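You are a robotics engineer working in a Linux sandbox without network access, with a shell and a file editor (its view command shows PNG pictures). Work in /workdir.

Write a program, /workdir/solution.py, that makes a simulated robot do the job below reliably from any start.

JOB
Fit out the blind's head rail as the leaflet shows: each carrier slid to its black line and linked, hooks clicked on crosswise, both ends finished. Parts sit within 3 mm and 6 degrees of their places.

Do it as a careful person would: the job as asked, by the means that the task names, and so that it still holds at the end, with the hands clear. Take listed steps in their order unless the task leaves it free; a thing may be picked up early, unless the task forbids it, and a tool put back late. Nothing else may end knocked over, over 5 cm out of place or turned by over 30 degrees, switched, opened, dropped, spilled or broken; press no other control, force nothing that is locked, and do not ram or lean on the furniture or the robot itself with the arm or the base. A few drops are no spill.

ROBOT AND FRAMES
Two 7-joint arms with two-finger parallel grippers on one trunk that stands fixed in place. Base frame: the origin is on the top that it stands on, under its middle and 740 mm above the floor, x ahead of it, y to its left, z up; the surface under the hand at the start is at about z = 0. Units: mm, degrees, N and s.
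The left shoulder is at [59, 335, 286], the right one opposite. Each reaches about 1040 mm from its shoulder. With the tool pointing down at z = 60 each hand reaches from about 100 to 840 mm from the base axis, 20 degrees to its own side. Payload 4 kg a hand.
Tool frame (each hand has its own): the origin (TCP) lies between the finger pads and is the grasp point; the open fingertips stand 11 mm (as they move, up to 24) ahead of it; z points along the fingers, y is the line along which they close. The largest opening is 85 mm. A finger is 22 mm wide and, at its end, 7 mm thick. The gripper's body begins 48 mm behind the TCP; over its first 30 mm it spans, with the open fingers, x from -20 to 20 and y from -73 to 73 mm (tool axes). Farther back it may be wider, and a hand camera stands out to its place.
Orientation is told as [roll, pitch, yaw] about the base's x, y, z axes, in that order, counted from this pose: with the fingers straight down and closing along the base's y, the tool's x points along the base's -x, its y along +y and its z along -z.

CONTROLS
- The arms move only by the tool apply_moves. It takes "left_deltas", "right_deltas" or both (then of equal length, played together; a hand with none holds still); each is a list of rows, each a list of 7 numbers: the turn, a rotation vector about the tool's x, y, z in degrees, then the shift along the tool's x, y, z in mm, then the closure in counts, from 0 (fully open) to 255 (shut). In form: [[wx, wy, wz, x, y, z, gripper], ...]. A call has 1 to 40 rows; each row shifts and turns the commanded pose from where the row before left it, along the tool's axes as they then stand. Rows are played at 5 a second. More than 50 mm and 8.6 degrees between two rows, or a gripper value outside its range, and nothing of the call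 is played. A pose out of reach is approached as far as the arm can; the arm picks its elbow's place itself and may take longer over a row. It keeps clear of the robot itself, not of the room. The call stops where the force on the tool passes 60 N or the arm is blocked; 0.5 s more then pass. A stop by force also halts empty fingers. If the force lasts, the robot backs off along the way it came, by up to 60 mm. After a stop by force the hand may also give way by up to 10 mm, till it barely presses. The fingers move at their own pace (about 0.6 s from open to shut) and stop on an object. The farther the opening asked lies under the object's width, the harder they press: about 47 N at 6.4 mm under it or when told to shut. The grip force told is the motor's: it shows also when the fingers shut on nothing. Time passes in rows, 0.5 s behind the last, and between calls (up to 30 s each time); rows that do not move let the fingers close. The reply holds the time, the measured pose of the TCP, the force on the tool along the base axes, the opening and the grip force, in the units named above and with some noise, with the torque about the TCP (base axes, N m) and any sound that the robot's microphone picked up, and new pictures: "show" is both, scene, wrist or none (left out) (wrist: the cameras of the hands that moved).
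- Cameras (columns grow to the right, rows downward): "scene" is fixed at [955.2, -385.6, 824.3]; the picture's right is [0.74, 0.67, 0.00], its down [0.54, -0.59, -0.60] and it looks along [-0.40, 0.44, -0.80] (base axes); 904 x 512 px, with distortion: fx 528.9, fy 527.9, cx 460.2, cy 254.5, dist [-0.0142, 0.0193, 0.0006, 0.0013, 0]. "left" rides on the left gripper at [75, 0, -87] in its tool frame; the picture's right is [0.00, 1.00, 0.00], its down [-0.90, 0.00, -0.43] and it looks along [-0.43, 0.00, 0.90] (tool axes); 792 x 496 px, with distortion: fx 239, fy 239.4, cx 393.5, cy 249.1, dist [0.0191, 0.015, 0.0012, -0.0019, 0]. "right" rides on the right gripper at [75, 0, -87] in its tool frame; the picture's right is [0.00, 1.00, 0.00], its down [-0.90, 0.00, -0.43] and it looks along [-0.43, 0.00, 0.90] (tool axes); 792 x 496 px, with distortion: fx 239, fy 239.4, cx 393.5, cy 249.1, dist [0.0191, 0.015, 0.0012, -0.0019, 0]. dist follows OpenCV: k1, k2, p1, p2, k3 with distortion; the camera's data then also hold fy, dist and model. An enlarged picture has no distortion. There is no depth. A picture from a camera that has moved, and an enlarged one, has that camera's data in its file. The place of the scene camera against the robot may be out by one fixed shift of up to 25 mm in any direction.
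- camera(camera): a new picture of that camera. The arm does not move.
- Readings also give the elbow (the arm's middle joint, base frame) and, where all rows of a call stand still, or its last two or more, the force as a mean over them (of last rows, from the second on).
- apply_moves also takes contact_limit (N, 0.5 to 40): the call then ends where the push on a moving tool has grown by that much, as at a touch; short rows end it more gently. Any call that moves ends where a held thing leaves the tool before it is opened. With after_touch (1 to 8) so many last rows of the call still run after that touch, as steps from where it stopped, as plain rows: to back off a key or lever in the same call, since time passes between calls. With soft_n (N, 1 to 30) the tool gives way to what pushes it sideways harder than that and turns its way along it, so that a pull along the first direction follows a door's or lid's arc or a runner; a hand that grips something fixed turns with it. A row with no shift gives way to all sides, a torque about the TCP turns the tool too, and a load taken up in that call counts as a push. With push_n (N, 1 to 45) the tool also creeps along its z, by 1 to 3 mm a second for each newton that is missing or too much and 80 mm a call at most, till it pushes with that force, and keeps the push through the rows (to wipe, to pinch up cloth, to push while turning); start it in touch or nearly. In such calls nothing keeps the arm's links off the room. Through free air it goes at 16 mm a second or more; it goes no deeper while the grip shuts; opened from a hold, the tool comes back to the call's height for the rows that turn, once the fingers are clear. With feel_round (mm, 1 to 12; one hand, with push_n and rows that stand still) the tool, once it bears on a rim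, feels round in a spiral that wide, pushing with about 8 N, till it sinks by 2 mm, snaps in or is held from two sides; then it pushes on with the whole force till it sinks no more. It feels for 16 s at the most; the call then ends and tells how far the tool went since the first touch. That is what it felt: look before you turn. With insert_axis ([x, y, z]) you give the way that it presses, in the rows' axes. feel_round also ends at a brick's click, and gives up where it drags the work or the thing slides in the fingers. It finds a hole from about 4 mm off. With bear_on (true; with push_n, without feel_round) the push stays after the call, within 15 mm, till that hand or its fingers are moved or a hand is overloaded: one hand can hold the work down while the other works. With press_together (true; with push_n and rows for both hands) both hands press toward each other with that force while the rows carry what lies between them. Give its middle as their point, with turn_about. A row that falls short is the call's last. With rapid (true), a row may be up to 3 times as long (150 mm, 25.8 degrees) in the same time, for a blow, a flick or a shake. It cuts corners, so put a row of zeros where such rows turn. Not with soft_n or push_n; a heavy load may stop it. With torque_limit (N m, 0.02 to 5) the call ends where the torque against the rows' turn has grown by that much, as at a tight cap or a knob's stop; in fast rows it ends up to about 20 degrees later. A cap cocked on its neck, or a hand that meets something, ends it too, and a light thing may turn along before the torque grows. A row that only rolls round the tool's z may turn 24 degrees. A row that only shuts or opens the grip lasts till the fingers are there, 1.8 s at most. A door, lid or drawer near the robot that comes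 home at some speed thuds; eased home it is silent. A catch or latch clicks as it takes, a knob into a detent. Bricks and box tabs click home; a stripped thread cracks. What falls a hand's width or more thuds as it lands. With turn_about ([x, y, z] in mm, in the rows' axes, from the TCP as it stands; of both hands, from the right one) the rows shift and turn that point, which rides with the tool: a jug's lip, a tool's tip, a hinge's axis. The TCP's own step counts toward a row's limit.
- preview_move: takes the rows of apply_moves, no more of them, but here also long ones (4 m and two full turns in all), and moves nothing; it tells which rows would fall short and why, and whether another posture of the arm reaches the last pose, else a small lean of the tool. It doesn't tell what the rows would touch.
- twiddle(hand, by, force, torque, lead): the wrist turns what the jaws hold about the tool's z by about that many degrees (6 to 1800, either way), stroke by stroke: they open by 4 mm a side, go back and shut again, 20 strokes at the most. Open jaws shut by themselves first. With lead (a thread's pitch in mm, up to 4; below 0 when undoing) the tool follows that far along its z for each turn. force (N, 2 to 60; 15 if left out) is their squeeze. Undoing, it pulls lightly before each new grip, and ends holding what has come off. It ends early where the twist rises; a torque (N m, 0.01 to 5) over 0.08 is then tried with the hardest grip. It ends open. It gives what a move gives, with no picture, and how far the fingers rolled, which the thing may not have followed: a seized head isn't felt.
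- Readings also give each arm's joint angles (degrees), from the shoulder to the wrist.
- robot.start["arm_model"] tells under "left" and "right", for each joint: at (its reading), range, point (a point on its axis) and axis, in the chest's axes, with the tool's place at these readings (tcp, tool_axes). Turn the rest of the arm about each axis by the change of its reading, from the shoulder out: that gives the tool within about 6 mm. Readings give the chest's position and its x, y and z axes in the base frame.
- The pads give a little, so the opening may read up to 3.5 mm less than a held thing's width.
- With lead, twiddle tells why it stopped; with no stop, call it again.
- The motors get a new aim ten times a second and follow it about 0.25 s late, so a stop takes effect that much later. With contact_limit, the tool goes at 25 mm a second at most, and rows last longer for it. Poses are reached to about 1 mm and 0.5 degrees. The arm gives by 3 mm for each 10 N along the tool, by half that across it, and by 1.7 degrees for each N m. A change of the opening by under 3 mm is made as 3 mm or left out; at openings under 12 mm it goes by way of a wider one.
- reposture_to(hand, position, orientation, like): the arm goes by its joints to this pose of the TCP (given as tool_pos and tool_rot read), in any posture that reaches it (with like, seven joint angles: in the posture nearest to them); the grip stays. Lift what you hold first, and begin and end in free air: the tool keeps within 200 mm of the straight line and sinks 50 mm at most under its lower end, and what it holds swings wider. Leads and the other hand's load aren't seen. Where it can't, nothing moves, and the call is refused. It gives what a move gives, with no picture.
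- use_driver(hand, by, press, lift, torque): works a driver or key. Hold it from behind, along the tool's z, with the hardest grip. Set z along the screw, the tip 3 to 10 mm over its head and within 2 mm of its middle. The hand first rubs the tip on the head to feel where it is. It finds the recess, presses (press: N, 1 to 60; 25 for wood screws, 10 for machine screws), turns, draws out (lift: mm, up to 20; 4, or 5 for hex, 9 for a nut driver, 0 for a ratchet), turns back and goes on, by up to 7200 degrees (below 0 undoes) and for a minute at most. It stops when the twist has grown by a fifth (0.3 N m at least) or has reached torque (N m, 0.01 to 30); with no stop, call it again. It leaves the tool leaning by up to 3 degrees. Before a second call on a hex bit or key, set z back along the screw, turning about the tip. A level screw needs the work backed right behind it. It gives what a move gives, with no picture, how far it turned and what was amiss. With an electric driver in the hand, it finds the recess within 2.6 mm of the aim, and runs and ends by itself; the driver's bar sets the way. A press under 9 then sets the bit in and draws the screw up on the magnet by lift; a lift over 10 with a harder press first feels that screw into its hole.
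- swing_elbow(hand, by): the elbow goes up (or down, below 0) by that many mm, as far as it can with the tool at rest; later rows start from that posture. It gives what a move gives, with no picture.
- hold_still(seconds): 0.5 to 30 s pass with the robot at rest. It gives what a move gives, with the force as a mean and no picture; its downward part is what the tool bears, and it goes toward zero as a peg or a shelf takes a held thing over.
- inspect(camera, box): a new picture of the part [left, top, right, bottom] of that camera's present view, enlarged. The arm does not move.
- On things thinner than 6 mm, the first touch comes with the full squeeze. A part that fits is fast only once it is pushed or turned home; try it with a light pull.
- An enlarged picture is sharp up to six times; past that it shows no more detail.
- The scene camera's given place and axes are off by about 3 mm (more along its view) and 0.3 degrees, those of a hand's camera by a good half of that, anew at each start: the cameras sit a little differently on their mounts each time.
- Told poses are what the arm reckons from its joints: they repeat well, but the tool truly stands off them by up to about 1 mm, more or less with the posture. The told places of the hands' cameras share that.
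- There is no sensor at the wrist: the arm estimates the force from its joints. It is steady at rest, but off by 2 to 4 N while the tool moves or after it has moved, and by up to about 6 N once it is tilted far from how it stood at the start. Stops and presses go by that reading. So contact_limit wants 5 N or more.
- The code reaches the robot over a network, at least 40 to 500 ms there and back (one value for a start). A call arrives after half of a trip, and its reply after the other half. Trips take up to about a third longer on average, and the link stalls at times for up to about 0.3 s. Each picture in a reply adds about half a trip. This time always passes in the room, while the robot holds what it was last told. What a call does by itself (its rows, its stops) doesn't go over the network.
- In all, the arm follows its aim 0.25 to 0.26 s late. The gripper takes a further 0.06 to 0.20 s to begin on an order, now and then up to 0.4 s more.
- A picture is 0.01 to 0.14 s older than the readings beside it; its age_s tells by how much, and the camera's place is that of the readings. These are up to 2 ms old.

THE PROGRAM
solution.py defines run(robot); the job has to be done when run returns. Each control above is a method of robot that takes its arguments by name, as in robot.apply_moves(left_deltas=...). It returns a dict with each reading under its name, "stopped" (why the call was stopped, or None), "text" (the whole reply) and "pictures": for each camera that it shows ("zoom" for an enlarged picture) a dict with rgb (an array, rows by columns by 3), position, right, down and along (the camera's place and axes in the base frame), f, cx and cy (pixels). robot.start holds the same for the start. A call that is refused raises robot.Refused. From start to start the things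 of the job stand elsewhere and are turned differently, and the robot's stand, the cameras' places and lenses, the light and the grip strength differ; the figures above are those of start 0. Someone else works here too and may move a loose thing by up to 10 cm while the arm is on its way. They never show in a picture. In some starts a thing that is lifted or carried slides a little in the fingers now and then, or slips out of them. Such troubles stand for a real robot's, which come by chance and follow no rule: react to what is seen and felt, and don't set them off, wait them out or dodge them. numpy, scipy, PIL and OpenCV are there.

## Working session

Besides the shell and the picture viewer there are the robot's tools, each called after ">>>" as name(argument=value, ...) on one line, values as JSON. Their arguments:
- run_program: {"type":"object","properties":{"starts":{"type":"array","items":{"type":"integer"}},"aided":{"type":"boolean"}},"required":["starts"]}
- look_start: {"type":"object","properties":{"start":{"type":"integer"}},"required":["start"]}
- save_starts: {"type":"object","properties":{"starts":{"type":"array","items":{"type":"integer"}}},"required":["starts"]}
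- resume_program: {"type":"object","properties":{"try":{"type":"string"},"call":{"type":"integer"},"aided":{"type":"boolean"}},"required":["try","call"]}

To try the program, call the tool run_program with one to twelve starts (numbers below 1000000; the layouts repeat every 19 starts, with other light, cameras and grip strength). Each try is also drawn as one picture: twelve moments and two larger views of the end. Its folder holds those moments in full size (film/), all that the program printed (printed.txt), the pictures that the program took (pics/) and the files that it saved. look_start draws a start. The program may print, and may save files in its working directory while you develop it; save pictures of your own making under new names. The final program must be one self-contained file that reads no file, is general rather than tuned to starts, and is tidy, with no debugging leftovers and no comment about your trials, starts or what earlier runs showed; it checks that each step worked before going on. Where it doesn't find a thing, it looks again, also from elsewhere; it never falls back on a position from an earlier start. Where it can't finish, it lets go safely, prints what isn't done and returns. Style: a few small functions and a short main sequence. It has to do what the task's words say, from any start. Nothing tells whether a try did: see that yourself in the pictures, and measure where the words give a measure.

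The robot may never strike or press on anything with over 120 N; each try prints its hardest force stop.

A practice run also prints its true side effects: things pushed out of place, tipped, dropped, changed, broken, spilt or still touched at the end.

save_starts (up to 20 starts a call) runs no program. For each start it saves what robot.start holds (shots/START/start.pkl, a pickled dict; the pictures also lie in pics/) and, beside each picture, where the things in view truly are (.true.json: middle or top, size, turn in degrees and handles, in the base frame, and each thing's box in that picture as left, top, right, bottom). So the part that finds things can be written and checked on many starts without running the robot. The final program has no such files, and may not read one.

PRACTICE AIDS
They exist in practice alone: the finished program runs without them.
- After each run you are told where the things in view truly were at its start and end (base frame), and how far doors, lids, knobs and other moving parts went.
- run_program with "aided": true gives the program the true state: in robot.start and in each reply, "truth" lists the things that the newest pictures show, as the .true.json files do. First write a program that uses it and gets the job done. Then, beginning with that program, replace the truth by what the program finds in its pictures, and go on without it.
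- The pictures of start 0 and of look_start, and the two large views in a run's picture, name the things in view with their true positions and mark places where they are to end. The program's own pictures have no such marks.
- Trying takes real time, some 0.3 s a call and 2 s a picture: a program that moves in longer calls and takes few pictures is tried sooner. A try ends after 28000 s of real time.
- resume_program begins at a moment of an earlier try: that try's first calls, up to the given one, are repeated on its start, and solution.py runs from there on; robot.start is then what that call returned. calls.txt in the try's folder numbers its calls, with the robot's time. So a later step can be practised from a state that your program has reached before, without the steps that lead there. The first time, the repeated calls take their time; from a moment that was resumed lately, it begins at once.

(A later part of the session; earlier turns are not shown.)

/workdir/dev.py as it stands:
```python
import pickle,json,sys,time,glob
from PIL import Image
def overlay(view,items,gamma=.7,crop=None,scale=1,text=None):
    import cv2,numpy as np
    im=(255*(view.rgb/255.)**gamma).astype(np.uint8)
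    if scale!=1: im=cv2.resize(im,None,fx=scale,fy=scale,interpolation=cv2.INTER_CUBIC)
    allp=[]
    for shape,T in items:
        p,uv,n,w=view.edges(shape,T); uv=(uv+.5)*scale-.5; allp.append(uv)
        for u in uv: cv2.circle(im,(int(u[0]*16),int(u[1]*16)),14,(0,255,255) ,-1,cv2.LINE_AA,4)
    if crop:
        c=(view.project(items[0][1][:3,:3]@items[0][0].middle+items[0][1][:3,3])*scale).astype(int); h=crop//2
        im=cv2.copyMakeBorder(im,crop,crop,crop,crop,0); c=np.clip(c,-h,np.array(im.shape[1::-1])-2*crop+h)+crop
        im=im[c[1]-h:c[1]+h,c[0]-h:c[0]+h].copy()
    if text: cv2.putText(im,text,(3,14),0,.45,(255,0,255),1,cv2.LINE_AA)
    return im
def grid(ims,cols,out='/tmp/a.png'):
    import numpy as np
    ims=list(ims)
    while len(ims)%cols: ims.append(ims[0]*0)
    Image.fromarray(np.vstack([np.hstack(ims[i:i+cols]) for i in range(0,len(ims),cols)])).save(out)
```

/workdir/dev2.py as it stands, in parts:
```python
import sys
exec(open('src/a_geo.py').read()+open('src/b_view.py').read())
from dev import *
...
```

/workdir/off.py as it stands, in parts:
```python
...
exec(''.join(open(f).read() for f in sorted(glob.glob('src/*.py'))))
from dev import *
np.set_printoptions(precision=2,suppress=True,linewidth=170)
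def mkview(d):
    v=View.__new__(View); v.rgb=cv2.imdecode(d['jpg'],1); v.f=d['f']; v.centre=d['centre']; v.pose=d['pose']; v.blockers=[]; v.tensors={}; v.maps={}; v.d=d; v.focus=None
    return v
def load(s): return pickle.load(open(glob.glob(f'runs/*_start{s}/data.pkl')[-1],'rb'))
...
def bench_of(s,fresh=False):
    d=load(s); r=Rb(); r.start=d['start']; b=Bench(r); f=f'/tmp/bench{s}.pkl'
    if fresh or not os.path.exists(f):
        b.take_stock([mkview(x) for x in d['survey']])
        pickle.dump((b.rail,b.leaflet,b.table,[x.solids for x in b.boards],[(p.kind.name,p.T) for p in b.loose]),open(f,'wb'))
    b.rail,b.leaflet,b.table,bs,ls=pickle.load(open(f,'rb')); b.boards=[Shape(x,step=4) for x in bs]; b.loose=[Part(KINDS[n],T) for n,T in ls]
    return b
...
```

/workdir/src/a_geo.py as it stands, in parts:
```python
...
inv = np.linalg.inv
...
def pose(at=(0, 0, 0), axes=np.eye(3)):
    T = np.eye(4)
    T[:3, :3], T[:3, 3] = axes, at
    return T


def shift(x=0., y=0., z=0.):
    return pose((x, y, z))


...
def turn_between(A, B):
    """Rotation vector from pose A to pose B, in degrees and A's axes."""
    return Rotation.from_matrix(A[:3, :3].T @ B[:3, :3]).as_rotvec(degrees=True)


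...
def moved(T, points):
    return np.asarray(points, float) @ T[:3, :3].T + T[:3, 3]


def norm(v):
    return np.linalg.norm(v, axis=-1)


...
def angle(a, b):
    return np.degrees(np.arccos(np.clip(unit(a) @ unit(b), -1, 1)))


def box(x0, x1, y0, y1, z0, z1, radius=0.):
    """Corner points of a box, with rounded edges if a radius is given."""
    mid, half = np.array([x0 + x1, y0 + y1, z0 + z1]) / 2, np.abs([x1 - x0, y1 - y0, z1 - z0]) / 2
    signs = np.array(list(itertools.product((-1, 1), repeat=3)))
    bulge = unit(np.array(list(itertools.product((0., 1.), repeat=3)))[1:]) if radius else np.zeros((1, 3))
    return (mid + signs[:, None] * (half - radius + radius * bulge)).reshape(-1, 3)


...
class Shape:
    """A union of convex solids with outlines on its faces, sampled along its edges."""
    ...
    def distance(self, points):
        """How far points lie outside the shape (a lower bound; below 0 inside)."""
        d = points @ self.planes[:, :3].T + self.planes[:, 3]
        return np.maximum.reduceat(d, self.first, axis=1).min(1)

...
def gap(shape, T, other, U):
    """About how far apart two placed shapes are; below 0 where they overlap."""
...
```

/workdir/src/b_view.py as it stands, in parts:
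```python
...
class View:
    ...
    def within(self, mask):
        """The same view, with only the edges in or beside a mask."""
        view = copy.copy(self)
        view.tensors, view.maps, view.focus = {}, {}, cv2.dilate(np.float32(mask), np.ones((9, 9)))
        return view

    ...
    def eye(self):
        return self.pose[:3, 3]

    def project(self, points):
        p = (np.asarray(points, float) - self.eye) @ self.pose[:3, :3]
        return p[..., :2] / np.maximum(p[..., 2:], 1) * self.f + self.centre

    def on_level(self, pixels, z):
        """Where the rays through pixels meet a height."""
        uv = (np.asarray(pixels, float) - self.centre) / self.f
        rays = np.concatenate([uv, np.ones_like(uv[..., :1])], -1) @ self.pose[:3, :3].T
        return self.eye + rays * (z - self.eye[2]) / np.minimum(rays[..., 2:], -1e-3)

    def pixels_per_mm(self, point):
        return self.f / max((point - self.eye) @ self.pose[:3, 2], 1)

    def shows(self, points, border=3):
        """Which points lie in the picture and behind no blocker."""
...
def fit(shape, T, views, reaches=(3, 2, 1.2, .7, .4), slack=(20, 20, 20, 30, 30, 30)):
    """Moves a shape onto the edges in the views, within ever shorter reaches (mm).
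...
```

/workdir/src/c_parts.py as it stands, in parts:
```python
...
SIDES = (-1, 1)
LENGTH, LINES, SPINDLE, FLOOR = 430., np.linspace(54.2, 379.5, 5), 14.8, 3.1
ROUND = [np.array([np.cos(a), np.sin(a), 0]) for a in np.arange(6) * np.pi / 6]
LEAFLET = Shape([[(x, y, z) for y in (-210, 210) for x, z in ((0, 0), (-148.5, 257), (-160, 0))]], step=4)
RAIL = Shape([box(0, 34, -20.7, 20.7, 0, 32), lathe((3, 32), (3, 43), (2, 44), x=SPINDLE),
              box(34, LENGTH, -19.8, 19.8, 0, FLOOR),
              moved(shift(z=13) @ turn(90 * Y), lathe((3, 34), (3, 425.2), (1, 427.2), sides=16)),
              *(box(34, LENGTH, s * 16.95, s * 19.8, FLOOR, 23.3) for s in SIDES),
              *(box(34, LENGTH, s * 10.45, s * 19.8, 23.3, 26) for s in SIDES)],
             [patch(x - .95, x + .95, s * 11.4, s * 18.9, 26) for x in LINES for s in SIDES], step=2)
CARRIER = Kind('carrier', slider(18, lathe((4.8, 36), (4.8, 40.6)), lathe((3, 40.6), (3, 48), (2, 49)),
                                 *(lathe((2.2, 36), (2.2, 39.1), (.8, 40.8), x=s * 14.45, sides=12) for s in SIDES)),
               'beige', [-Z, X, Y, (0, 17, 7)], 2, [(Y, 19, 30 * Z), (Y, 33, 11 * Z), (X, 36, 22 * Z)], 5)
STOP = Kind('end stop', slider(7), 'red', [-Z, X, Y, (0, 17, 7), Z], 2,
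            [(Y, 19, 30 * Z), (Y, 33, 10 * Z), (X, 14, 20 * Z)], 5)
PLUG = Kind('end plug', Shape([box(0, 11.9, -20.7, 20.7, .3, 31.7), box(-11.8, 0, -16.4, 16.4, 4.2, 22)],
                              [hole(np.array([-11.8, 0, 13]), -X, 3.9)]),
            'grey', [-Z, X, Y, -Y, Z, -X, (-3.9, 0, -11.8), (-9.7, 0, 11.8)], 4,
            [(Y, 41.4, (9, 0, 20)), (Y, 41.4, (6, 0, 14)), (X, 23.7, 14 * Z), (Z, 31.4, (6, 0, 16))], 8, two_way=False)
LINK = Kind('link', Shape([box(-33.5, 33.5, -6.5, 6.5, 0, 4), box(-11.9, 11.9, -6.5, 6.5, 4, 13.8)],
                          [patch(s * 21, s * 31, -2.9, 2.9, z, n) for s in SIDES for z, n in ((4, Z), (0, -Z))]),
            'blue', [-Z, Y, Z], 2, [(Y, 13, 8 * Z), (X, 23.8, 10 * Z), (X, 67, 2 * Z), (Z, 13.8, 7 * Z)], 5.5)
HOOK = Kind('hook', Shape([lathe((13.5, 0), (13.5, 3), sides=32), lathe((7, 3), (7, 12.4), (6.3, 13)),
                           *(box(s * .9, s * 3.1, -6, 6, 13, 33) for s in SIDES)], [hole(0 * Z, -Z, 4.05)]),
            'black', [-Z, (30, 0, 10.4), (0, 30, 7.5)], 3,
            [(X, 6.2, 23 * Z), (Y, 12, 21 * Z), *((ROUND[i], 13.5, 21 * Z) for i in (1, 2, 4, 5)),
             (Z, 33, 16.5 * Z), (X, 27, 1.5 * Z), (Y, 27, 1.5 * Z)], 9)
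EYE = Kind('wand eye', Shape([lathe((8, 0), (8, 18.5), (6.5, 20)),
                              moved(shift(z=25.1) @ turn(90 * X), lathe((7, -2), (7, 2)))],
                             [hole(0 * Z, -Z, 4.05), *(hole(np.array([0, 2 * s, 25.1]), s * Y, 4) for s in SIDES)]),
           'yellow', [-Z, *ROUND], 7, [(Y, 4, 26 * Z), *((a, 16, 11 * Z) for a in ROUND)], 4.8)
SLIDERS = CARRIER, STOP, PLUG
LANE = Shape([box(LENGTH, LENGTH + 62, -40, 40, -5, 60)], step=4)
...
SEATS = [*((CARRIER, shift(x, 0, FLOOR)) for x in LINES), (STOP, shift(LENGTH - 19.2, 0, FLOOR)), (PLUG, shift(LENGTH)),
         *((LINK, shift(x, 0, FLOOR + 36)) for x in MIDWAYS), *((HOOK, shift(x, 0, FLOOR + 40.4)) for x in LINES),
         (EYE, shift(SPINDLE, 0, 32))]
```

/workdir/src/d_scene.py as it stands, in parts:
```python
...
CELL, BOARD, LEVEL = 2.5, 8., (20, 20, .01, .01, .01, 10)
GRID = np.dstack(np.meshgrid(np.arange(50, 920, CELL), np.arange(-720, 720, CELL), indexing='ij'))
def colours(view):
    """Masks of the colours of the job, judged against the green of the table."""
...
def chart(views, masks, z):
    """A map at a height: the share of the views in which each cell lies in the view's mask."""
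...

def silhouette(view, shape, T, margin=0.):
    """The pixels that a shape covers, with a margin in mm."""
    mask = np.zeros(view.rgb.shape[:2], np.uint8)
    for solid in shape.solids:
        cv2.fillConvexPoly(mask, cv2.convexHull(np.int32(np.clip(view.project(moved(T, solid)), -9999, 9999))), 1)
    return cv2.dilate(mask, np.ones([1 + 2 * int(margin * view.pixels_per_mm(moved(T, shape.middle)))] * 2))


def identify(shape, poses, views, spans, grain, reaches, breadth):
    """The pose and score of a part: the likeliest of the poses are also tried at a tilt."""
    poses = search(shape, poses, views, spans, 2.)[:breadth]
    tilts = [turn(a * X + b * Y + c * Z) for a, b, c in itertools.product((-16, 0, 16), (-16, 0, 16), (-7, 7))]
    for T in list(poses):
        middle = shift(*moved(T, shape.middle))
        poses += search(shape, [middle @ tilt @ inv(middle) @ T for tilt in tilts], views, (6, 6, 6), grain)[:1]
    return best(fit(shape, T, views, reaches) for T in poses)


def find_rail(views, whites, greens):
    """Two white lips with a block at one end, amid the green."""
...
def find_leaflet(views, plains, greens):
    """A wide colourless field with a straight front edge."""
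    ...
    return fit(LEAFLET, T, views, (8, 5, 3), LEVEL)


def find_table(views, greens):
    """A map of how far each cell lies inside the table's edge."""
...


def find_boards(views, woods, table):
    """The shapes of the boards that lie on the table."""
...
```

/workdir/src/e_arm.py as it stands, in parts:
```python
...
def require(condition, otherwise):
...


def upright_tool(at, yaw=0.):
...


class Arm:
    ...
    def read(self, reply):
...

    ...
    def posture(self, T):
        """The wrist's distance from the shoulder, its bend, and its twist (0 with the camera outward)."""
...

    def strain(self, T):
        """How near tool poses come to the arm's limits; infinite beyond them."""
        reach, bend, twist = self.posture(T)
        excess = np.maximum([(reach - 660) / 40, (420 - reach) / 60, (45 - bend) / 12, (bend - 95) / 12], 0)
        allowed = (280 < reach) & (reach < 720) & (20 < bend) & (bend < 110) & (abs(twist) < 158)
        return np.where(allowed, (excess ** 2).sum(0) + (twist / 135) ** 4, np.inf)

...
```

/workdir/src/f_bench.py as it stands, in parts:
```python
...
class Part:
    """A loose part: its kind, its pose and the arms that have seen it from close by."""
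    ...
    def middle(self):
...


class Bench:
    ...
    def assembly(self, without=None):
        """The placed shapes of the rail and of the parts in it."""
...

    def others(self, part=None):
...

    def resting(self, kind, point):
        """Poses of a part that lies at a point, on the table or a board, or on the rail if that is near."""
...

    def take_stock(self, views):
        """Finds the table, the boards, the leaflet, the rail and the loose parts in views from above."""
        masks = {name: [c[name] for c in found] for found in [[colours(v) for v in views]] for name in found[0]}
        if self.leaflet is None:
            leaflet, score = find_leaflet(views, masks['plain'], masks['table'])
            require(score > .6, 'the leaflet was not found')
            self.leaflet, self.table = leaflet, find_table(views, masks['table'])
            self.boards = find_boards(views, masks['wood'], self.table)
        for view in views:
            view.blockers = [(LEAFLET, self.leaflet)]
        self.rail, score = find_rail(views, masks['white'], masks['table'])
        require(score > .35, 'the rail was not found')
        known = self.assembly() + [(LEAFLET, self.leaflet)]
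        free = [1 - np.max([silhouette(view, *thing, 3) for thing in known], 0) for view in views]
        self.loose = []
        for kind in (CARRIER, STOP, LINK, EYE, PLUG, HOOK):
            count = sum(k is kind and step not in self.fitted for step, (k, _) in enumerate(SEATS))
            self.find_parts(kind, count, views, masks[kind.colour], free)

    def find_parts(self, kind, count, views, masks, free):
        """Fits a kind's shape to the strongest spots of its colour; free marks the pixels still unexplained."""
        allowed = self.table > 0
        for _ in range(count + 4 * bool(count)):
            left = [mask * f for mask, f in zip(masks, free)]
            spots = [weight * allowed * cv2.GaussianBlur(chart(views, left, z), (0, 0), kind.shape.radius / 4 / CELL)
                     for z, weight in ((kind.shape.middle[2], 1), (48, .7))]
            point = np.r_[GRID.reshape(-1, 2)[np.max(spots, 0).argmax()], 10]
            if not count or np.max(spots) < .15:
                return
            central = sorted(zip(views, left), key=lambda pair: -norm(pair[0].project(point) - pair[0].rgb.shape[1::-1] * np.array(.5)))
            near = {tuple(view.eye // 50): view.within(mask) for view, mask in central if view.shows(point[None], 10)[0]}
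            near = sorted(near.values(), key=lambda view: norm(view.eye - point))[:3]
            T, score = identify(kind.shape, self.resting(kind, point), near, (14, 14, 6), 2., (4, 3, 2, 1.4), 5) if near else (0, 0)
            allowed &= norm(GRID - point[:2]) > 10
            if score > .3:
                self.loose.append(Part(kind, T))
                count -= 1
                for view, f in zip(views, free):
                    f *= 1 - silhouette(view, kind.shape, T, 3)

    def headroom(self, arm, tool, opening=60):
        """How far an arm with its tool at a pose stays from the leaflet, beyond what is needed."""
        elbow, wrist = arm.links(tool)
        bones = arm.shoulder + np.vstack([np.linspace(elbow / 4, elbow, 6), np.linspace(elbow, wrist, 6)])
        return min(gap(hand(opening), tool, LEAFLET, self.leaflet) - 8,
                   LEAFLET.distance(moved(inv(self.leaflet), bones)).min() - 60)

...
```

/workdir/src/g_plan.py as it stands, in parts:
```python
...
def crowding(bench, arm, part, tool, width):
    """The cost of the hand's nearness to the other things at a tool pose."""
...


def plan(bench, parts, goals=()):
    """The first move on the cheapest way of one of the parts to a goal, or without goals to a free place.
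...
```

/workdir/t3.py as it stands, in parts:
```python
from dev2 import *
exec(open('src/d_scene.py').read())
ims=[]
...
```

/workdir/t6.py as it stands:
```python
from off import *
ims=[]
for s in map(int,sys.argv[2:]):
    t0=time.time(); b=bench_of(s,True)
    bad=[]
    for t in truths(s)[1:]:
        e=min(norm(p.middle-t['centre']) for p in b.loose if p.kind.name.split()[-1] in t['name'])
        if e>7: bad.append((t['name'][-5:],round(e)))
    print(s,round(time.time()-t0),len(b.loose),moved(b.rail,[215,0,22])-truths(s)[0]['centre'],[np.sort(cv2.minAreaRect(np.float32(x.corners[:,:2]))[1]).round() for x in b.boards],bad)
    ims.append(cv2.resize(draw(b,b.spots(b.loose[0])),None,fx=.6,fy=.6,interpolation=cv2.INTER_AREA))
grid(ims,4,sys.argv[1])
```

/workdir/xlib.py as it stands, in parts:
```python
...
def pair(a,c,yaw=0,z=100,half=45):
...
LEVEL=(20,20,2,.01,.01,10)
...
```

View /tmp/a.png

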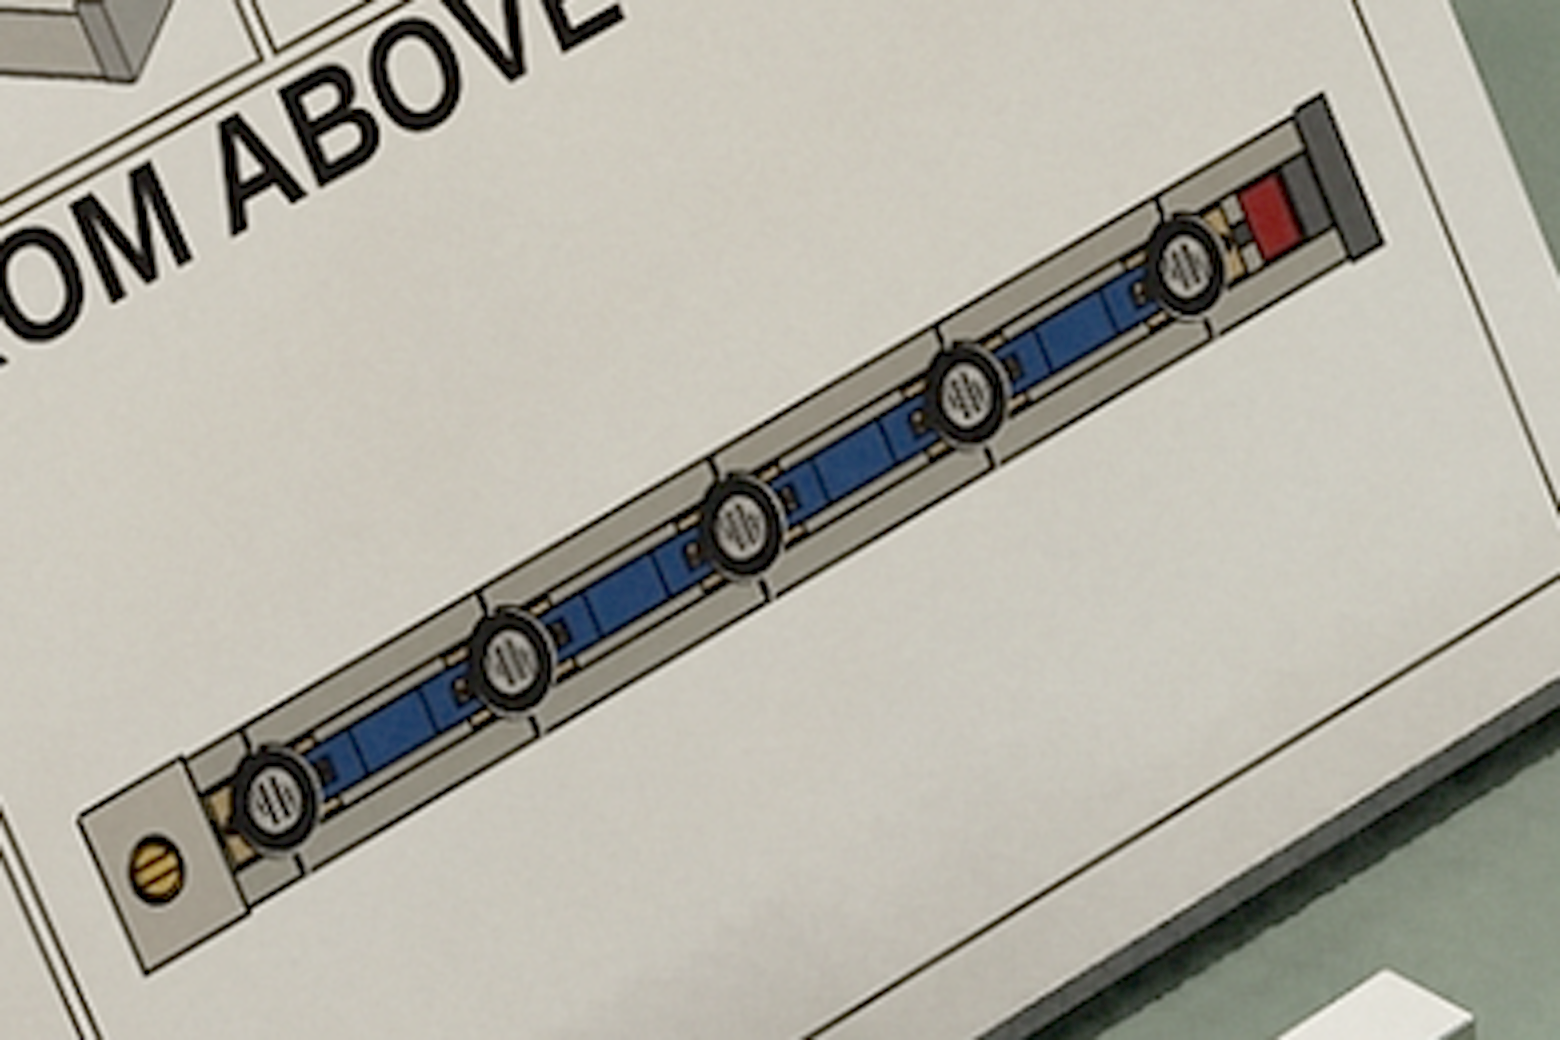

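```bash
cd /workdir; cat > t7.py <<'E'
from off import *
for s in range(57,76):
    b=bench_of(s); vs=[mkview(x) for x in load(s)['survey']]
    res=[]
    for v in vs:
        v.blockers=[(LEAFLET,b.leaflet)]
        ok=v.shows(moved(b.rail,[[0,0,32],[430,0,26],[215,0,26]]),10)
        if not ok.all(): continue
        rail,sc=fit(RAIL,b.rail,[v],(3,2,1.2,.7),slack=LEVEL)
        xs,ys=np.meshgrid(np.arange(-15,445,.1),np.r_[np.arange(-17,-13,.5),np.arange(13,17,.5)])
        uv=v.project(moved(rail,np.dstack([xs,ys,np.where(xs<30,32,26)]))).astype(np.float32)
        g=cv2.remap(v.rgb,uv,None,cv2.INTER_LINEAR).mean(2).mean(0); x=xs[0]; out=[]
        d=np.gradient(cv2.GaussianBlur(g[None],(0,0),5)[0])
        m=abs(x)<8; out.append(x[m][d[m].argmax()])
        for l in LINES:
            m=abs(x-l)<7; q=g[m]; dk=q<(np.median(q)+q.min())/2; out.append(x[m][dk].mean())
        m=abs(x-430)<8; out.append(x[m][d[m].argmin()])
        out=np.array(out); res.append((out-out[0])*430/(out[-1]-out[0]))
        print(s,out,round(sc,2), 'pitch',round((out[5]-out[1])/4,2),'end',round(out[6]-out[5],1))
E
python3 t7.py
```

```text
57 [ -0.    55.05 135.95 216.9  297.85 378.75 429.4 ] 0.73 pitch 80.92 end 50.6
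57 [ -1.9   54.75 135.95 217.15 298.3  379.35 430.3 ] 0.71 pitch 81.15 end 50.9
58 [ -1.5   54.75 135.85 216.9  297.85 378.7  429.8 ] 0.63 pitch 80.99 end 51.1
58 [ -0.1   54.55 135.4  216.1  296.65 377.05 427.2 ] 0.74 pitch 80.62 end 50.1
59 [ -1.4   54.65 135.8  216.85 297.9  378.8  429.9 ] 0.74 pitch 81.04 end 51.1
59 [ -0.6   54.5  135.65 216.75 297.95 379.3  430.2 ] 0.72 pitch 81.2 end 50.9
60 [ -0.    55.7  136.4  217.15 297.95 378.9  429.9 ] 0.71 pitch 80.8 end 51.0
60 [ -0.2   54.7  135.75 216.9  298.   379.2  430.1 ] 0.75 pitch 81.12 end 50.9
61 [ -1.4   54.55 135.7  216.85 297.85 378.95 429.9 ] 0.78 pitch 81.1 end 50.9
61 [ -0.1   54.8  135.65 216.5  297.15 377.85 428.3 ] 0.71 pitch 80.76 end 50.4
62 [ -1.8  54.6 135.9 217.  298.1 379.1 430.3] 0.76 pitch 81.12 end 51.2
62 [ -0.1   54.85 135.7  216.5  297.25 377.95 428.3 ] 0.81 pitch 80.77 end 50.3
63 [ -0.3   54.5  135.85 217.35 298.9  380.6  431.7 ] 0.71 pitch 81.52 end 51.1
64 [ -0.5   54.75 135.7  216.8  298.05 379.4  430.4 ] 0.72 pitch 81.16 end 51.0
64 [ -1.3   54.75 135.9  217.   298.05 379.15 430.1 ] 0.63 pitch 81.1 end 50.9
65 [ -0.1   54.4  135.25 216.05 296.85 377.7  428.3 ] 0.72 pitch 80.82 end 50.6
66 [ -0.1   54.45 135.35 216.15 296.9  377.75 428.1 ] 0.81 pitch 80.82 end 50.3
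67 [ -0.2   55.5  136.3  217.05 297.75 378.5  429.4 ] 0.72 pitch 80.75 end 50.9
67 [ -0.1   54.75 135.85 217.05 298.3  379.5  430.2 ] 0.74 pitch 81.19 end 50.7
68 [  0.2   54.65 135.65 216.65 297.65 378.7  429.3 ] 0.74 pitch 81.01 end 50.6
68 [ -0.7   54.95 135.8  216.7  297.6  378.55 429.4 ] 0.74 pitch 80.9 end 50.8
69 [ -4.1   52.85 134.9  216.6  298.2  379.4  430.4 ] 0.74 pitch 81.64 end 51.0
69 [ -0.1   54.95 135.95 217.1  298.15 379.25 429.9 ] 0.75 pitch 81.07 end 50.6
70 [ -2.    54.3  135.6  216.85 298.   379.05 430.1 ] 0.66 pitch 81.19 end 51.0
70 [ -0.1   54.65 135.5  216.3  297.   377.6  427.9 ] 0.76 pitch 80.74 end 50.3
71 [ -1.2   54.75 135.8  216.8  297.75 378.7  429.6 ] 0.73 pitch 80.99 end 50.9
71 [ -0.3   54.55 135.6  216.6  297.7  378.85 429.5 ] 0.75 pitch 81.07 end 50.6
72 [  1.    56.9  137.2  217.7  298.25 378.9  429.6 ] 0.77 pitch 80.5 end 50.7
72 [ -0.1   55.   136.   217.05 298.15 379.25 430.  ] 0.76 pitch 81.06 end 50.7
73 [ -1.6   54.8  136.   217.1  298.15 379.25 430.1 ] 0.77 pitch 81.11 end 50.8
73 [ -0.    54.7  135.65 216.5  297.2  377.9  428.2 ] 0.75 pitch 80.8 end 50.3
74 [  0.1   56.45 136.95 217.6  298.3  379.   429.9 ] 0.73 pitch 80.64 end 50.9
75 [ -1.6   54.65 135.8  216.9  297.95 379.   430.1 ] 0.75 pitch 81.09 end 51.1
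75 [ -0.1   54.8  135.75 216.75 297.9  379.   429.7 ] 0.8 pitch 81.05 end 50.7
```

```bash
cd /workdir; sed -i 's/np.linspace(54.2, 379.5, 5)/np.linspace(55, 379, 5)/' src/c_parts.py
cat > t8.py <<'E'
from off import *
for s in range(57,76):
    b=bench_of(s)
    mouth=moved(b.rail,[LENGTH,0,0]); L=inv(b.leaflet)
    lane=Shape([box(LENGTH,LENGTH+52,-21,21,0,5)],step=2)
    print(s%19,'head',b.rail[:2,3].round(),'mouth',mouth[:2].round(),'yaw',round(turn_between(np.eye(4),b.rail)[2]),'leaf',b.leaflet[:2,3].round(),round(turn_between(np.eye(4),b.leaflet)[2]),'d',moved(L@b.rail,[[0,0,0],[430,0,0]])[:,0].round(),
      'board-lane',round(min(x.distance(moved(b.rail,lane.points)).min() for x in b.boards)),'inlane',[p.kind.name for p in b.loose if gap(LANE,b.rail,p.kind.shape,p.T)<0], 'minx leaf',min(moved(L,p.middle)[0] for p in b.loose).round())
    a=b.arms[int(mouth[1]<b.rail[1,3])]
    Ts=np.array([b.rail@upright_tool([x,0,z]) for x,z in ((465,50),(465,112),(410,50),(84,45),(84,112))])
    print('    ',a.side,np.round(a.posture(Ts)).tolist(),a.strain(Ts).round(1),[round(b.headroom(a,T,28)) for T in Ts])
E
python3 t8.py
```

```text
0 head [418. 298.] mouth [ 428. -132.] yaw -89 leaf [368. -33.] 4 d [74. 53.] board-lane 46 inlane [] minx leaf 94.0
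     right [[412.0, 428.0, 437.0, 660.0, 671.0], [31.0, 41.0, 34.0, 65.0, 73.0], [-67.0, -67.0, -60.0, -35.0, -35.0]] [1.4 0.2 0.9 0.  0.1] [5, 29, 5, 3, 8]
1 head [ 420. -187.] mouth [419. 243.] yaw 90 leaf [333.  -9.] -12 d [122.  30.] board-lane 61 inlane [] minx leaf 98.0
     left [[371.0, 388.0, 383.0, 571.0, 583.0], [26.0, 38.0, 28.0, 51.0, 59.0], [81.0, 81.0, 73.0, 39.0, 39.0]] [3.3 0.8 2.5 0.  0. ] [19, 26, 6, 0, 12]
2 head [ 430. -215.] mouth [442. 215.] yaw 88 leaf [350. -65.] 12 d [ 49. 146.] board-lane 32 inlane [] minx leaf 41.0
     left [[400.0, 416.0, 414.0, 601.0, 613.0], [30.0, 40.0, 31.0, 55.0, 63.0], [79.0, 79.0, 71.0, 40.0, 40.0]] [1.9 0.3 1.4 0.  0. ] [29, 60, 19, 30, 50]
3 head [ 373. -134.] mouth [370. 296.] yaw 90 leaf [327. 112.] -2 d [56. 35.] board-lane 55 inlane ['carrier'] minx leaf 17.0
     left [[322.0, 341.0, 327.0, 502.0, 516.0], [20.0, 34.0, 21.0, 41.0, 51.0], [89.0, 89.0, 79.0, 39.0, 39.0]] [7.1 2.8 6.5 0.1 0. ] [-3, 16, -3, 0, 10]
4 head [ 359. -182.] mouth [372. 248.] yaw 88 leaf [292. -21.] 7 d [ 46. 114.] board-lane 51 inlane [] minx leaf 86.0
     left [[326.0, 345.0, 338.0, 532.0, 545.0], [21.0, 34.0, 22.0, 45.0, 54.0], [82.0, 82.0, 73.0, 37.0, 37.0]] [6.6 2.5 5.5 0.  0. ] [72, 33, 47, 23, 31]
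5 head [ 369. -236.] mouth [369. 194.] yaw 90 leaf [311.  62.] -1 d [61. 56.] board-lane 54 inlane [] minx leaf 53.0
     left [[335.0, 354.0, 356.0, 581.0, 593.0], [22.0, 35.0, 24.0, 52.0, 60.0], [71.0, 71.0, 62.0, 32.0, 32.0]] [5.8 2.  4.1 0.  0. ] [2, -2, 2, -20, -14]
6 head [365. -93.] mouth [362. 337.] yaw 90 leaf [299.  21.] -6 d [77. 32.] board-lane 63 inlane [] minx leaf 73.0
     left [[314.0, 334.0, 312.0, 465.0, 479.0], [19.0, 33.0, 19.0, 37.0, 47.0], [97.0, 97.0, 86.0, 41.0, 41.0]] [inf 3.3 inf 0.5 0. ] [30, 31, 21, -12, 0]
7 head [462. 179.] mouth [ 166. -133.] yaw -134 leaf [357. 136.] -46 d [43. 58.] board-lane 64 inlane [] minx leaf -201.0
     right [[209.0, 238.0, 260.0, 575.0, 587.0], [5.0, 27.0, 13.0, 51.0, 60.0], [18.0, 18.0, 14.0, 6.0, 6.0]] [inf inf inf  0.  0.] [57, 78, 50, 12, 46]
8 head [419. -85.] mouth [420. 345.] yaw 90 leaf [335.  42.] -6 d [97. 52.] board-lane 53 inlane ['carrier'] minx leaf 79.0
     left [[370.0, 388.0, 368.0, 498.0, 511.0], [26.0, 38.0, 26.0, 41.0, 50.0], [97.0, 97.0, 88.0, 47.0, 47.0]] [3.4 0.9 3.5 0.1 0. ] [17, 16, 15, 12, 7]
9 head [368. 132.] mouth [ 361. -298.] yaw -91 leaf [310. -15.] 2 d [62. 43.] board-lane 62 inlane [] minx leaf 103.0
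     right [[306.0, 326.0, 312.0, 492.0, 506.0], [18.0, 32.0, 19.0, 40.0, 50.0], [-89.0, -89.0, -78.0, -37.0, -37.0]] [inf 3.7 inf 0.2 0. ] [43, 43, 22, -13, -9]
10 head [ 406. -182.] mouth [425. 248.] yaw 87 leaf [349.  26.] -5 d [73. 59.] board-lane 45 inlane ['carrier'] minx leaf 65.0
     left [[379.0, 396.0, 388.0, 561.0, 573.0], [27.0, 38.0, 28.0, 49.0, 58.0], [84.0, 84.0, 76.0, 42.0, 42.0]] [2.8 0.6 2.3 0.  0. ] [17, 19, 16, -8, 4]
11 head [416. 160.] mouth [ 418. -270.] yaw -90 leaf [339. -48.] -2 d [68. 88.] board-lane 57 inlane [] minx leaf 62.0
     right [[371.0, 388.0, 379.0, 550.0, 563.0], [26.0, 38.0, 27.0, 48.0, 56.0], [-86.0, -86.0, -77.0, -42.0, -42.0]] [3.3 0.8 2.8 0.  0. ] [16, 19, 3, -10, -2]
12 head [ 360. -227.] mouth [374. 203.] yaw 88 leaf [310.   6.] -1 d [53. 62.] board-lane 47 inlane ['carrier'] minx leaf 89.0
     left [[338.0, 357.0, 356.0, 570.0, 582.0], [22.0, 35.0, 24.0, 50.0, 59.0], [75.0, 75.0, 66.0, 34.0, 34.0]] [5.5 1.9 4.1 0.  0. ] [20, 39, 19, -19, -13]
13 head [ 420. -186.] mouth [420. 244.] yaw 90 leaf [355.  90.] 3 d [50. 73.] board-lane 55 inlane ['carrier'] minx leaf 17.0
     left [[373.0, 390.0, 385.0, 572.0, 584.0], [26.0, 38.0, 28.0, 51.0, 59.0], [81.0, 81.0, 73.0, 40.0, 40.0]] [3.1 0.7 2.5 0.  0. ] [-6, 15, -5, 3, 4]
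14 head [ 421. -201.] mouth [425. 229.] yaw 89 leaf [336.  16.] -10 d [121.  51.] board-lane 49 inlane [] minx leaf 117.0
     left [[380.0, 397.0, 394.0, 584.0, 595.0], [27.0, 39.0, 29.0, 52.0, 61.0], [80.0, 80.0, 71.0, 39.0, 39.0]] [2.7 0.6 2.1 0.  0. ] [5, 33, 5, -9, 2]
15 head [ 357. -283.] mouth [369. 147.] yaw 88 leaf [304.  29.] 4 d [30. 74.] board-lane 52 inlane ['carrier'] minx leaf 10.0
     left [[352.0, 370.0, 378.0, 615.0, 626.0], [24.0, 36.0, 27.0, 57.0, 65.0], [65.0, 65.0, 58.0, 31.0, 31.0]] [4.4 1.3 2.8 0.  0. ] [25, 20, 17, -22, -19]
16 head [ 416. -278.] mouth [422. 152.] yaw 89 leaf [342.   2.] 6 d [43. 95.] board-lane 50 inlane [] minx leaf 35.0
     left [[397.0, 413.0, 420.0, 641.0, 652.0], [29.0, 40.0, 32.0, 62.0, 70.0], [69.0, 69.0, 62.0, 35.0, 35.0]] [1.9 0.3 1.2 0.  0. ] [45, 54, 33, -26, -22]
17 head [ 367. -348.] mouth [366.  82.] yaw 90 leaf [292. -73.] -1 d [81. 70.] board-lane 58 inlane [] minx leaf 75.0
     left [[380.0, 396.0, 414.0, 674.0, 684.0], [27.0, 38.0, 31.0, 68.0, 76.0], [54.0, 54.0, 48.0, 27.0, 27.0]] [2.7 0.5 1.3 0.1 0.4] [24, 47, 37, -2, 3]
18 head [ 368. -240.] mouth [356. 190.] yaw 92 leaf [294.  55.] 1 d [70. 64.] board-lane 49 inlane [] minx leaf 80.0
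     left [[322.0, 342.0, 346.0, 582.0, 594.0], [21.0, 34.0, 23.0, 52.0, 61.0], [68.0, 68.0, 59.0, 30.0, 30.0]] [6.9 2.6 4.8 0.  0. ] [-5, 1, -14, -18, -15]
```

```bash
cd /workdir; cat > t8.py <<'E'
from off import *
b=bench_of(64); vs=[mkview(x) for x in load(64)['survey']]
print([(p.kind.name,p.middle.round()) for p in b.loose])
m=load(64)['start']['arm_model']['left']; print(m['range'])
ims=[overlay(v,[(p.kind.shape,p.T) for p in b.loose]+[(LEAFLET,b.leaflet)]) for v in vs]
ims=[cv2.resize(i,(792,496)) for i in ims]
grid([cv2.resize(i,None,fx=.6,fy=.6,interpolation=cv2.INTER_AREA) for i in ims],3)
E
python3 t8.py
```

```text
[('carrier', array([576., -71.,  30.])), ('carrier', array([721., 208.,  30.])), ('carrier', array([580., 221.,  26.])), ('carrier', array([546., 168.,  27.])), ('carrier', array([567.,  50.,  31.])), ('end stop', array([634.,  27.,  27.])), ('link', array([ 341., -331.,   15.])), ('link', array([ 285., -285.,   18.])), ('link', array([ 340., -216.,   17.])), ('link', array([ 405., -185.,   16.])), ('wand eye', array([681.,  59.,  17.])), ('end plug', array([328., 389.,  43.])), ('hook', array([ 244., -222.,   27.])), ('hook', array([ 257., -139.,   13.])), ('hook', array([ 225., -169.,   11.])), ('hook', array([348., -59.,  15.])), ('hook', array([758.,  90.,  23.]))]
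[[-175.0, 175.0], [-126.0, 126.0], [-175.0, 175.0], [2.0, 145.0], [-175.0, 175.0], [-117.0, 117.0], [-175.0, 175.0]]
```

View /tmp/a.png

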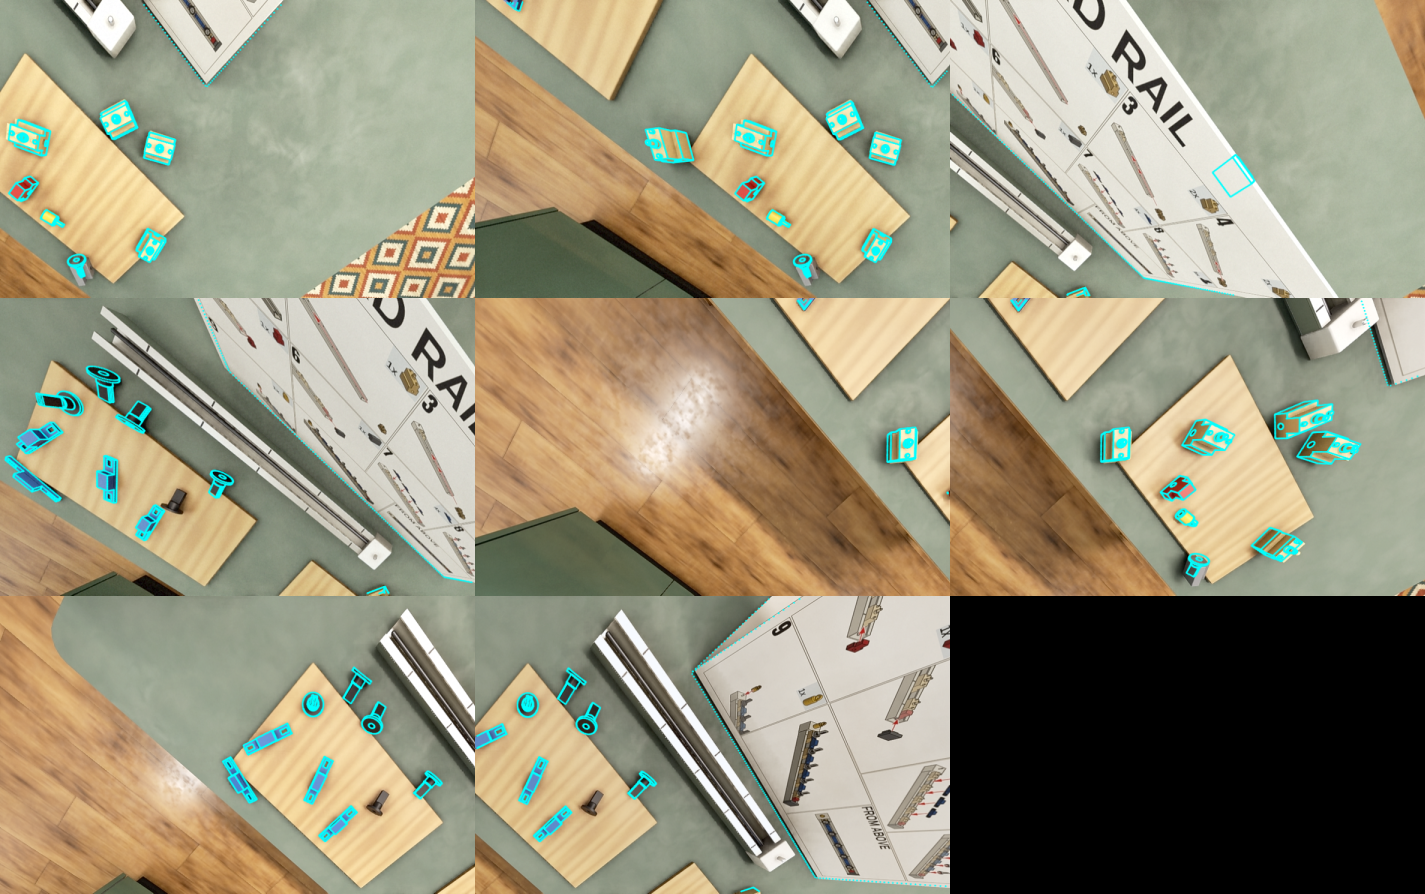

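```bash
cd /workdir; python3 - <<'E'
import re
p='src/f_bench.py'; s=open(p).read()
a=s.index('    def take_stock'); b=s.index('    def headroom')
s=s[:a]+'''    def take_stock(self, views):
        """Finds the table, the boards, the leaflet, the rail and the loose parts in views from above."""
        found = [colours(view) for view in views]
        masks = {name: [c[name] for c in found] for name in found[0]}
        if self.leaflet is None:
            leaflet, score = find_leaflet(views, masks['plain'], masks['table'])
            require(score > .6, 'the leaflet was not found')
            self.leaflet, self.table = leaflet, find_table(views, masks['table'])
            self.boards = find_boards(views, masks['wood'], self.table)
        for view in views:
            view.blockers = [(LEAFLET, self.leaflet)]
        rail, score = find_rail(views, masks['white'], masks['table'])
        require(score > .35, 'the rail was not found')
        self.rail, self.loose = rail, []
        for kind in (CARRIER, STOP, LINK, EYE, PLUG, HOOK):
            count = sum(k is kind and step not in self.fitted for step, (k, _) in enumerate(SEATS))
            known = self.assembly() + self.others() + [(LEAFLET, self.leaflet)]
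            spots = [mask * (1 - silhouette(view, known, 3)) for view, mask in zip(views, masks[kind.colour])]
            self.loose += self.find_parts(kind, count, views, spots) if count else []

    def find_parts(self, kind, count, views, masks):
        """Fits a kind's shape to the strongest spots of its colour; returns the best fits."""
        x, y, _ = moved(inv(self.leaflet), np.insert(GRID, 2, 0, axis=2)).transpose(2, 0, 1)
        allowed, results = (self.table > 0) & ((x > -10) | (abs(y) > 280)), []
        for _ in range(count + 4):
            spots = [weight * cv2.GaussianBlur(chart(views, masks, z), (0, 0), kind.shape.radius / 4 / CELL)
                     for z, weight in ((kind.shape.middle[2], 1), (48, .7))]
            spots = np.max(spots, 0) * allowed
            if spots.max() < (.15 if len(results) < count else .3):
                break
            point = np.r_[GRID.reshape(-1, 2)[spots.argmax()], 10]
            allowed &= norm(GRID - point[:2]) > 10
            central = sorted(zip(views, masks), key=lambda pair: -pair[0].off_middle(point))
            near = {tuple(v.eye // 50): v.within(mask) for v, mask in central if v.shows(point[None], 10)[0]}
            near = sorted(near.values(), key=lambda view: norm(view.eye - point))[:3]
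            if near:
                T, score = identify(kind.shape, self.resting(kind, point), near, (14, 14, 6), 2., (4, 3, 2, 1.4), 5)
                if score > .3:
                    results.append((T, score))
                    masks = [mask * (1 - silhouette(view, [(kind.shape, T)], 3)) for view, mask in zip(views, masks)]
        return [Part(kind, T) for T, _ in sorted(results, key=lambda result: -result[1])[:count]]

'''+s[b:]
open(p,'w').write(s)
p='src/d_scene.py'; s=open(p).read()
a=s.index('def silhouette'); b=s.index('def identify')
s=s[:a]+'''def silhouette(view, things, margin):
    """The pixels that placed shapes cover, with a margin in mm."""
    mask = np.zeros(view.rgb.shape[:2], np.uint8)
    for shape, T in things:
        rim = int(1 + 2 * margin * min(view.pixels_per_mm(moved(T, shape.middle)), 10))
        for solid in shape.solids:
            outline = cv2.convexHull(np.int32(np.clip(view.project(moved(T, solid)), -9999, 9999)))
            cv2.polylines(cv2.fillConvexPoly(mask, outline, 1), [outline], True, 1, rim)
    return mask


'''+s[b:]
open(p,'w').write(s)
p='src/b_view.py'; s=open(p).read()
s=s.replace('''    def on_level(self, pixels, z):
        """Where the rays through pixels meet a height."""
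        uv = (np.asarray(pixels, float) - self.centre) / self.f
        rays = np.concatenate([uv, np.ones_like(uv[..., :1])], -1) @ self.pose[:3, :3].T
        return self.eye + rays * (z - self.eye[2]) / np.minimum(rays[..., 2:], -1e-3)
''','''    def off_middle(self, point):
        return norm(self.project(point) - np.array(self.rgb.shape[1::-1]) / 2)
''')
open(p,'w').write(s)
p='src/c_parts.py'; s=open(p).read()
s=s.replace("((0, 0), (-148.5, 257), (-160, 0))]], step=4)","((0, 0), (-148.5, 257), (-152, 257), (-160, 0))]], step=4)")
open(p,'w').write(s)
E
grep -n "on_level" src/*.py; (python3 t6.py /tmp/a.png 57 58 59 60 61 62 63 64 65 66 > /tmp/o1.txt &  python3 t6.py /tmp/b.png 67 68 69 70 71 72 73 74 75 > /tmp/o2.txt; wait); cat /tmp/o1.txt /tmp/o2.txt
```

```text
57 15 17 [ 0.34  0.48 -0.02] [array([171., 293.]), array([172., 291.])] []
58 16 17 [-0.85 -1.82  0.  ] [array([173., 293.]), array([174., 292.])] []
59 16 17 [-1.09 -0.05 -0.01] [array([168., 290.]), array([171., 290.])] []
60 18 17 [ 1.5   0.72 -0.  ] [array([173., 295.]), array([178., 295.])] [(' plug', 11), (' hook', 8)]
61 18 17 [-0.58 -0.95  0.  ] [array([171., 291.]), array([171., 290.])] []
62 15 17 [-0.77 -0.57  0.  ] [array([173., 292.]), array([173., 308.])] []
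63 15 17 [-0.09  1.13  0.  ] [array([173., 294.]), array([171., 290.])] [(' link', 10)]
64 12 17 [-2.09 -0.84  0.01] [array([171., 290.]), array([182., 293.])] []
65 18 17 [-0.41 -0.55 -0.02] [array([171., 293.]), array([173., 293.])] []
66 15 17 [-0.49  0.14  0.  ] [array([173., 290.]), array([171., 290.])] []
67 15 17 [-0.48 -0.07  0.01] [array([171., 293.]), array([173., 290.])] [(' plug', 8)]
68 15 17 [-1.74 -0.78 -0.03] [array([168., 290.]), array([173., 303.])] [(' plug', 579), (' link', 10)]
69 19 17 [-0.18 -3.02  0.01] [array([173., 293.]), array([172., 303.])] [(' plug', 17)]
70 14 17 [-0.   -1.24  0.  ] [array([171., 290.]), array([171., 293.])] []
71 15 17 [ 0.14 -0.32 -0.  ] [array([168., 290.]), array([171., 290.])] []
72 15 17 [-0.77  0.19  0.  ] [array([172., 293.]), array([173., 293.])] [(' hook', 17)]
73 16 17 [-0.04 -0.82 -0.01] [array([174., 296.]), array([168., 290.])] [(' plug', 561)]
74 15 17 [-0.46 -0.28  0.  ] [array([173., 290.]), array([173., 296.])] [(' hook', 10)]
75 15 17 [-0.05 -0.4   0.  ] [array([171., 293.]), array([173., 293.])] [(' link', 8)]
```

```bash
cd /workdir; python3 - <<'E'
p='src/f_bench.py'; s=open(p).read()
s=s.replace('''                if score > .3:
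                    results.append((T, score))
''','''                if score > .3:
                    bodies = [silhouette(view, [(kind.shape, T)], 0) for view in views]
                    filled = sum((b & m).sum() for b, m in zip(bodies, masks)) / sum(b.sum() for b in bodies)
                    DBG and print(kind.name, moved(T, kind.shape.middle).round(), round(score, 2), round(filled, 2), round(spots.max(), 2))
                    results.append((T, score * filled))
''')
open(p,'w').write(s)
E
sed -i 's/^from dev import \*/from dev import *\nDBG=os.environ.get("DBG")/' off.py
(DBG=1 python3 t6.py /tmp/a.png 68 69 > /tmp/o1.txt & DBG=1 python3 t6.py /tmp/b.png 73 72 > /tmp/o2.txt; wait); cat /tmp/o1.txt /tmp/o2.txt | grep -v "link\|carrier"
```

```text
end stop [662. 247.  24.] 0.7 0.88 0.87
wand eye [620. 303.  15.] 0.55 0.88 0.95
end plug [637. 155.  22.] 0.48 0.66 0.75
end plug [710.  75.  22.] 0.38 0.39 0.6
end plug [369. 668.  -9.] 0.64 0.16 0.36
hook [530. -33.  15.] 0.66 0.79 0.87
hook [ 520. -224.   16.] 0.63 0.75 0.84
hook [ 474. -224.    8.] 0.62 0.74 0.79
hook [560.  33.   7.] 0.69 0.71 0.77
hook [ 506. -270.   16.] 0.55 0.62 0.77
end stop [532.  25.  28.] 0.77 0.86 0.92
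wand eye [604. 227.  18.] 0.64 0.93 0.93
end plug [542. 349.  -5.] 0.86 0.44 0.85
hook [ 554. -368.    6.] 0.77 0.68 0.93
hook [ 435. -349.   11.] 0.59 0.72 0.89
hook [ 544. -311.   21.] 0.57 0.68 0.84
hook [ 432. -139.   10.] 0.54 0.7 0.81
hook [439. -63.  11.] 0.59 0.68 0.75
69 18 17 [-0.18 -3.02  0.01] [array([173., 293.]), array([172., 303.])] [(' plug', 17)]
end stop [659. 117.  25.] 0.6 0.83 0.94
wand eye [687. 248.   5.] 0.61 0.82 0.85
end plug [653. 180.  27.] 0.49 0.57 0.79
end plug [226. 541.  20.] 0.5 0.3 0.37
hook [ 503. -318.   16.] 0.58 0.79 0.92
hook [ 470. -404.    9.] 0.53 0.69 0.88
hook [ 540. -231.   16.] 0.55 0.63 0.81
hook [ 499. -150.   12.] 0.45 0.66 0.77
hook [ 411. -309.    8.] 0.39 0.5 0.69
73 16 17 [-0.04 -0.82 -0.01] [array([174., 296.]), array([168., 290.])] []
end stop [579. -43.   6.] 0.74 0.9 0.96
wand eye [635.  87.   8.] 0.69 0.95 0.93
end plug [627. 160.  20.] 0.63 0.68 0.79
hook [ 485. -149.   14.] 0.66 0.62 0.78
hook [ 454. -393.   13.] 0.54 0.62 0.77
hook [ 345. -396.   23.] 0.61 0.5 0.68
hook [447. -54.   7.] 0.49 0.49 0.61
hook [ 404. -272.    3.] 0.45 0.45 0.53
72 15 17 [-0.77  0.19  0.  ] [array([172., 293.]), array([173., 293.])] [(' hook', 17)]
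```

```bash
cd /workdir; sed -i '/DBG and print/d' src/f_bench.py
sed -i 's/allowed = (280 < reach) & (reach < 720) & (20 < bend)/allowed = (280 < reach) \& (reach < 720) \& (15 < bend)/' src/e_arm.py
python3 t6.py /tmp/a.png 68 >/dev/null
cat > t9.py <<'E'
from off import *
def goals_of(b,step):
    kind,seat=SEATS[step]
    if kind in SLIDERS: seat=shift(LENGTH+14-kind.shape.corners[:,0].min())
    return [b.rail@seat@t for t in kind.twins]
for s in map(int,sys.argv[1:]):
    b=bench_of(s); out=[]; t0=time.time()
    for step,(kind,seat) in enumerate(SEATS):
        for i in range(6):
            parts=[p for p in b.loose if p.kind is kind]
            try: m=plan(b,parts,goals_of(b,step))
            except Trouble as e: out.append('FAIL '+str(e)); break
            tool=m.part.T@m.grip.T; c=crowding(b,m.arm,m.part,tool,m.grip.width); b.busy=m.arm
            out.append(f"{kind.name.split()[-1][:2]}{m.arm.side[0].upper()}{m.cost:.0f}"+(f"/t{angle(tool[:3,2],-Z):.0f}" if angle(tool[:3,2],-Z)>5 else '')+(f"!{c:.0f}" if c>5 else '')+(' ' if m.final else '>'))
            if m.final: b.loose.remove(m.part); b.fitted[step]=seat; break
            m.part.T=m.goal
    print(s%19,round(time.time()-t0),len(out),''.join(out))
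E
(python3 t9.py 57 58 59 60 61 62 63 64 65 66 > /tmp/o1.txt 2>&1 &  python3 t9.py 67 68 69 70 71 72 73 74 75 > /tmp/o2.txt 2>&1; wait); cat /tmp/o1.txt /tmp/o2.txt
```

```text
Traceback (most recent call last):
  File "/workdir/t9.py", line 11, in <module>
    try: m=plan(b,parts,goals_of(b,step))
           ~~~~^^^^^^^^^^^^^^^^^^^^^^^^^^
  File "<string>", line 808, in plan
  File "<string>", line 745, in spots
AttributeError: 'NoneType' object has no attribute 'kind'
Traceback (most recent call last):
  File "/workdir/t9.py", line 11, in <module>
    try: m=plan(b,parts,goals_of(b,step))
           ~~~~^^^^^^^^^^^^^^^^^^^^^^^^^^
  File "<string>", line 808, in plan
  File "<string>", line 745, in spots
AttributeError: 'NoneType' object has no attribute 'kind'
```

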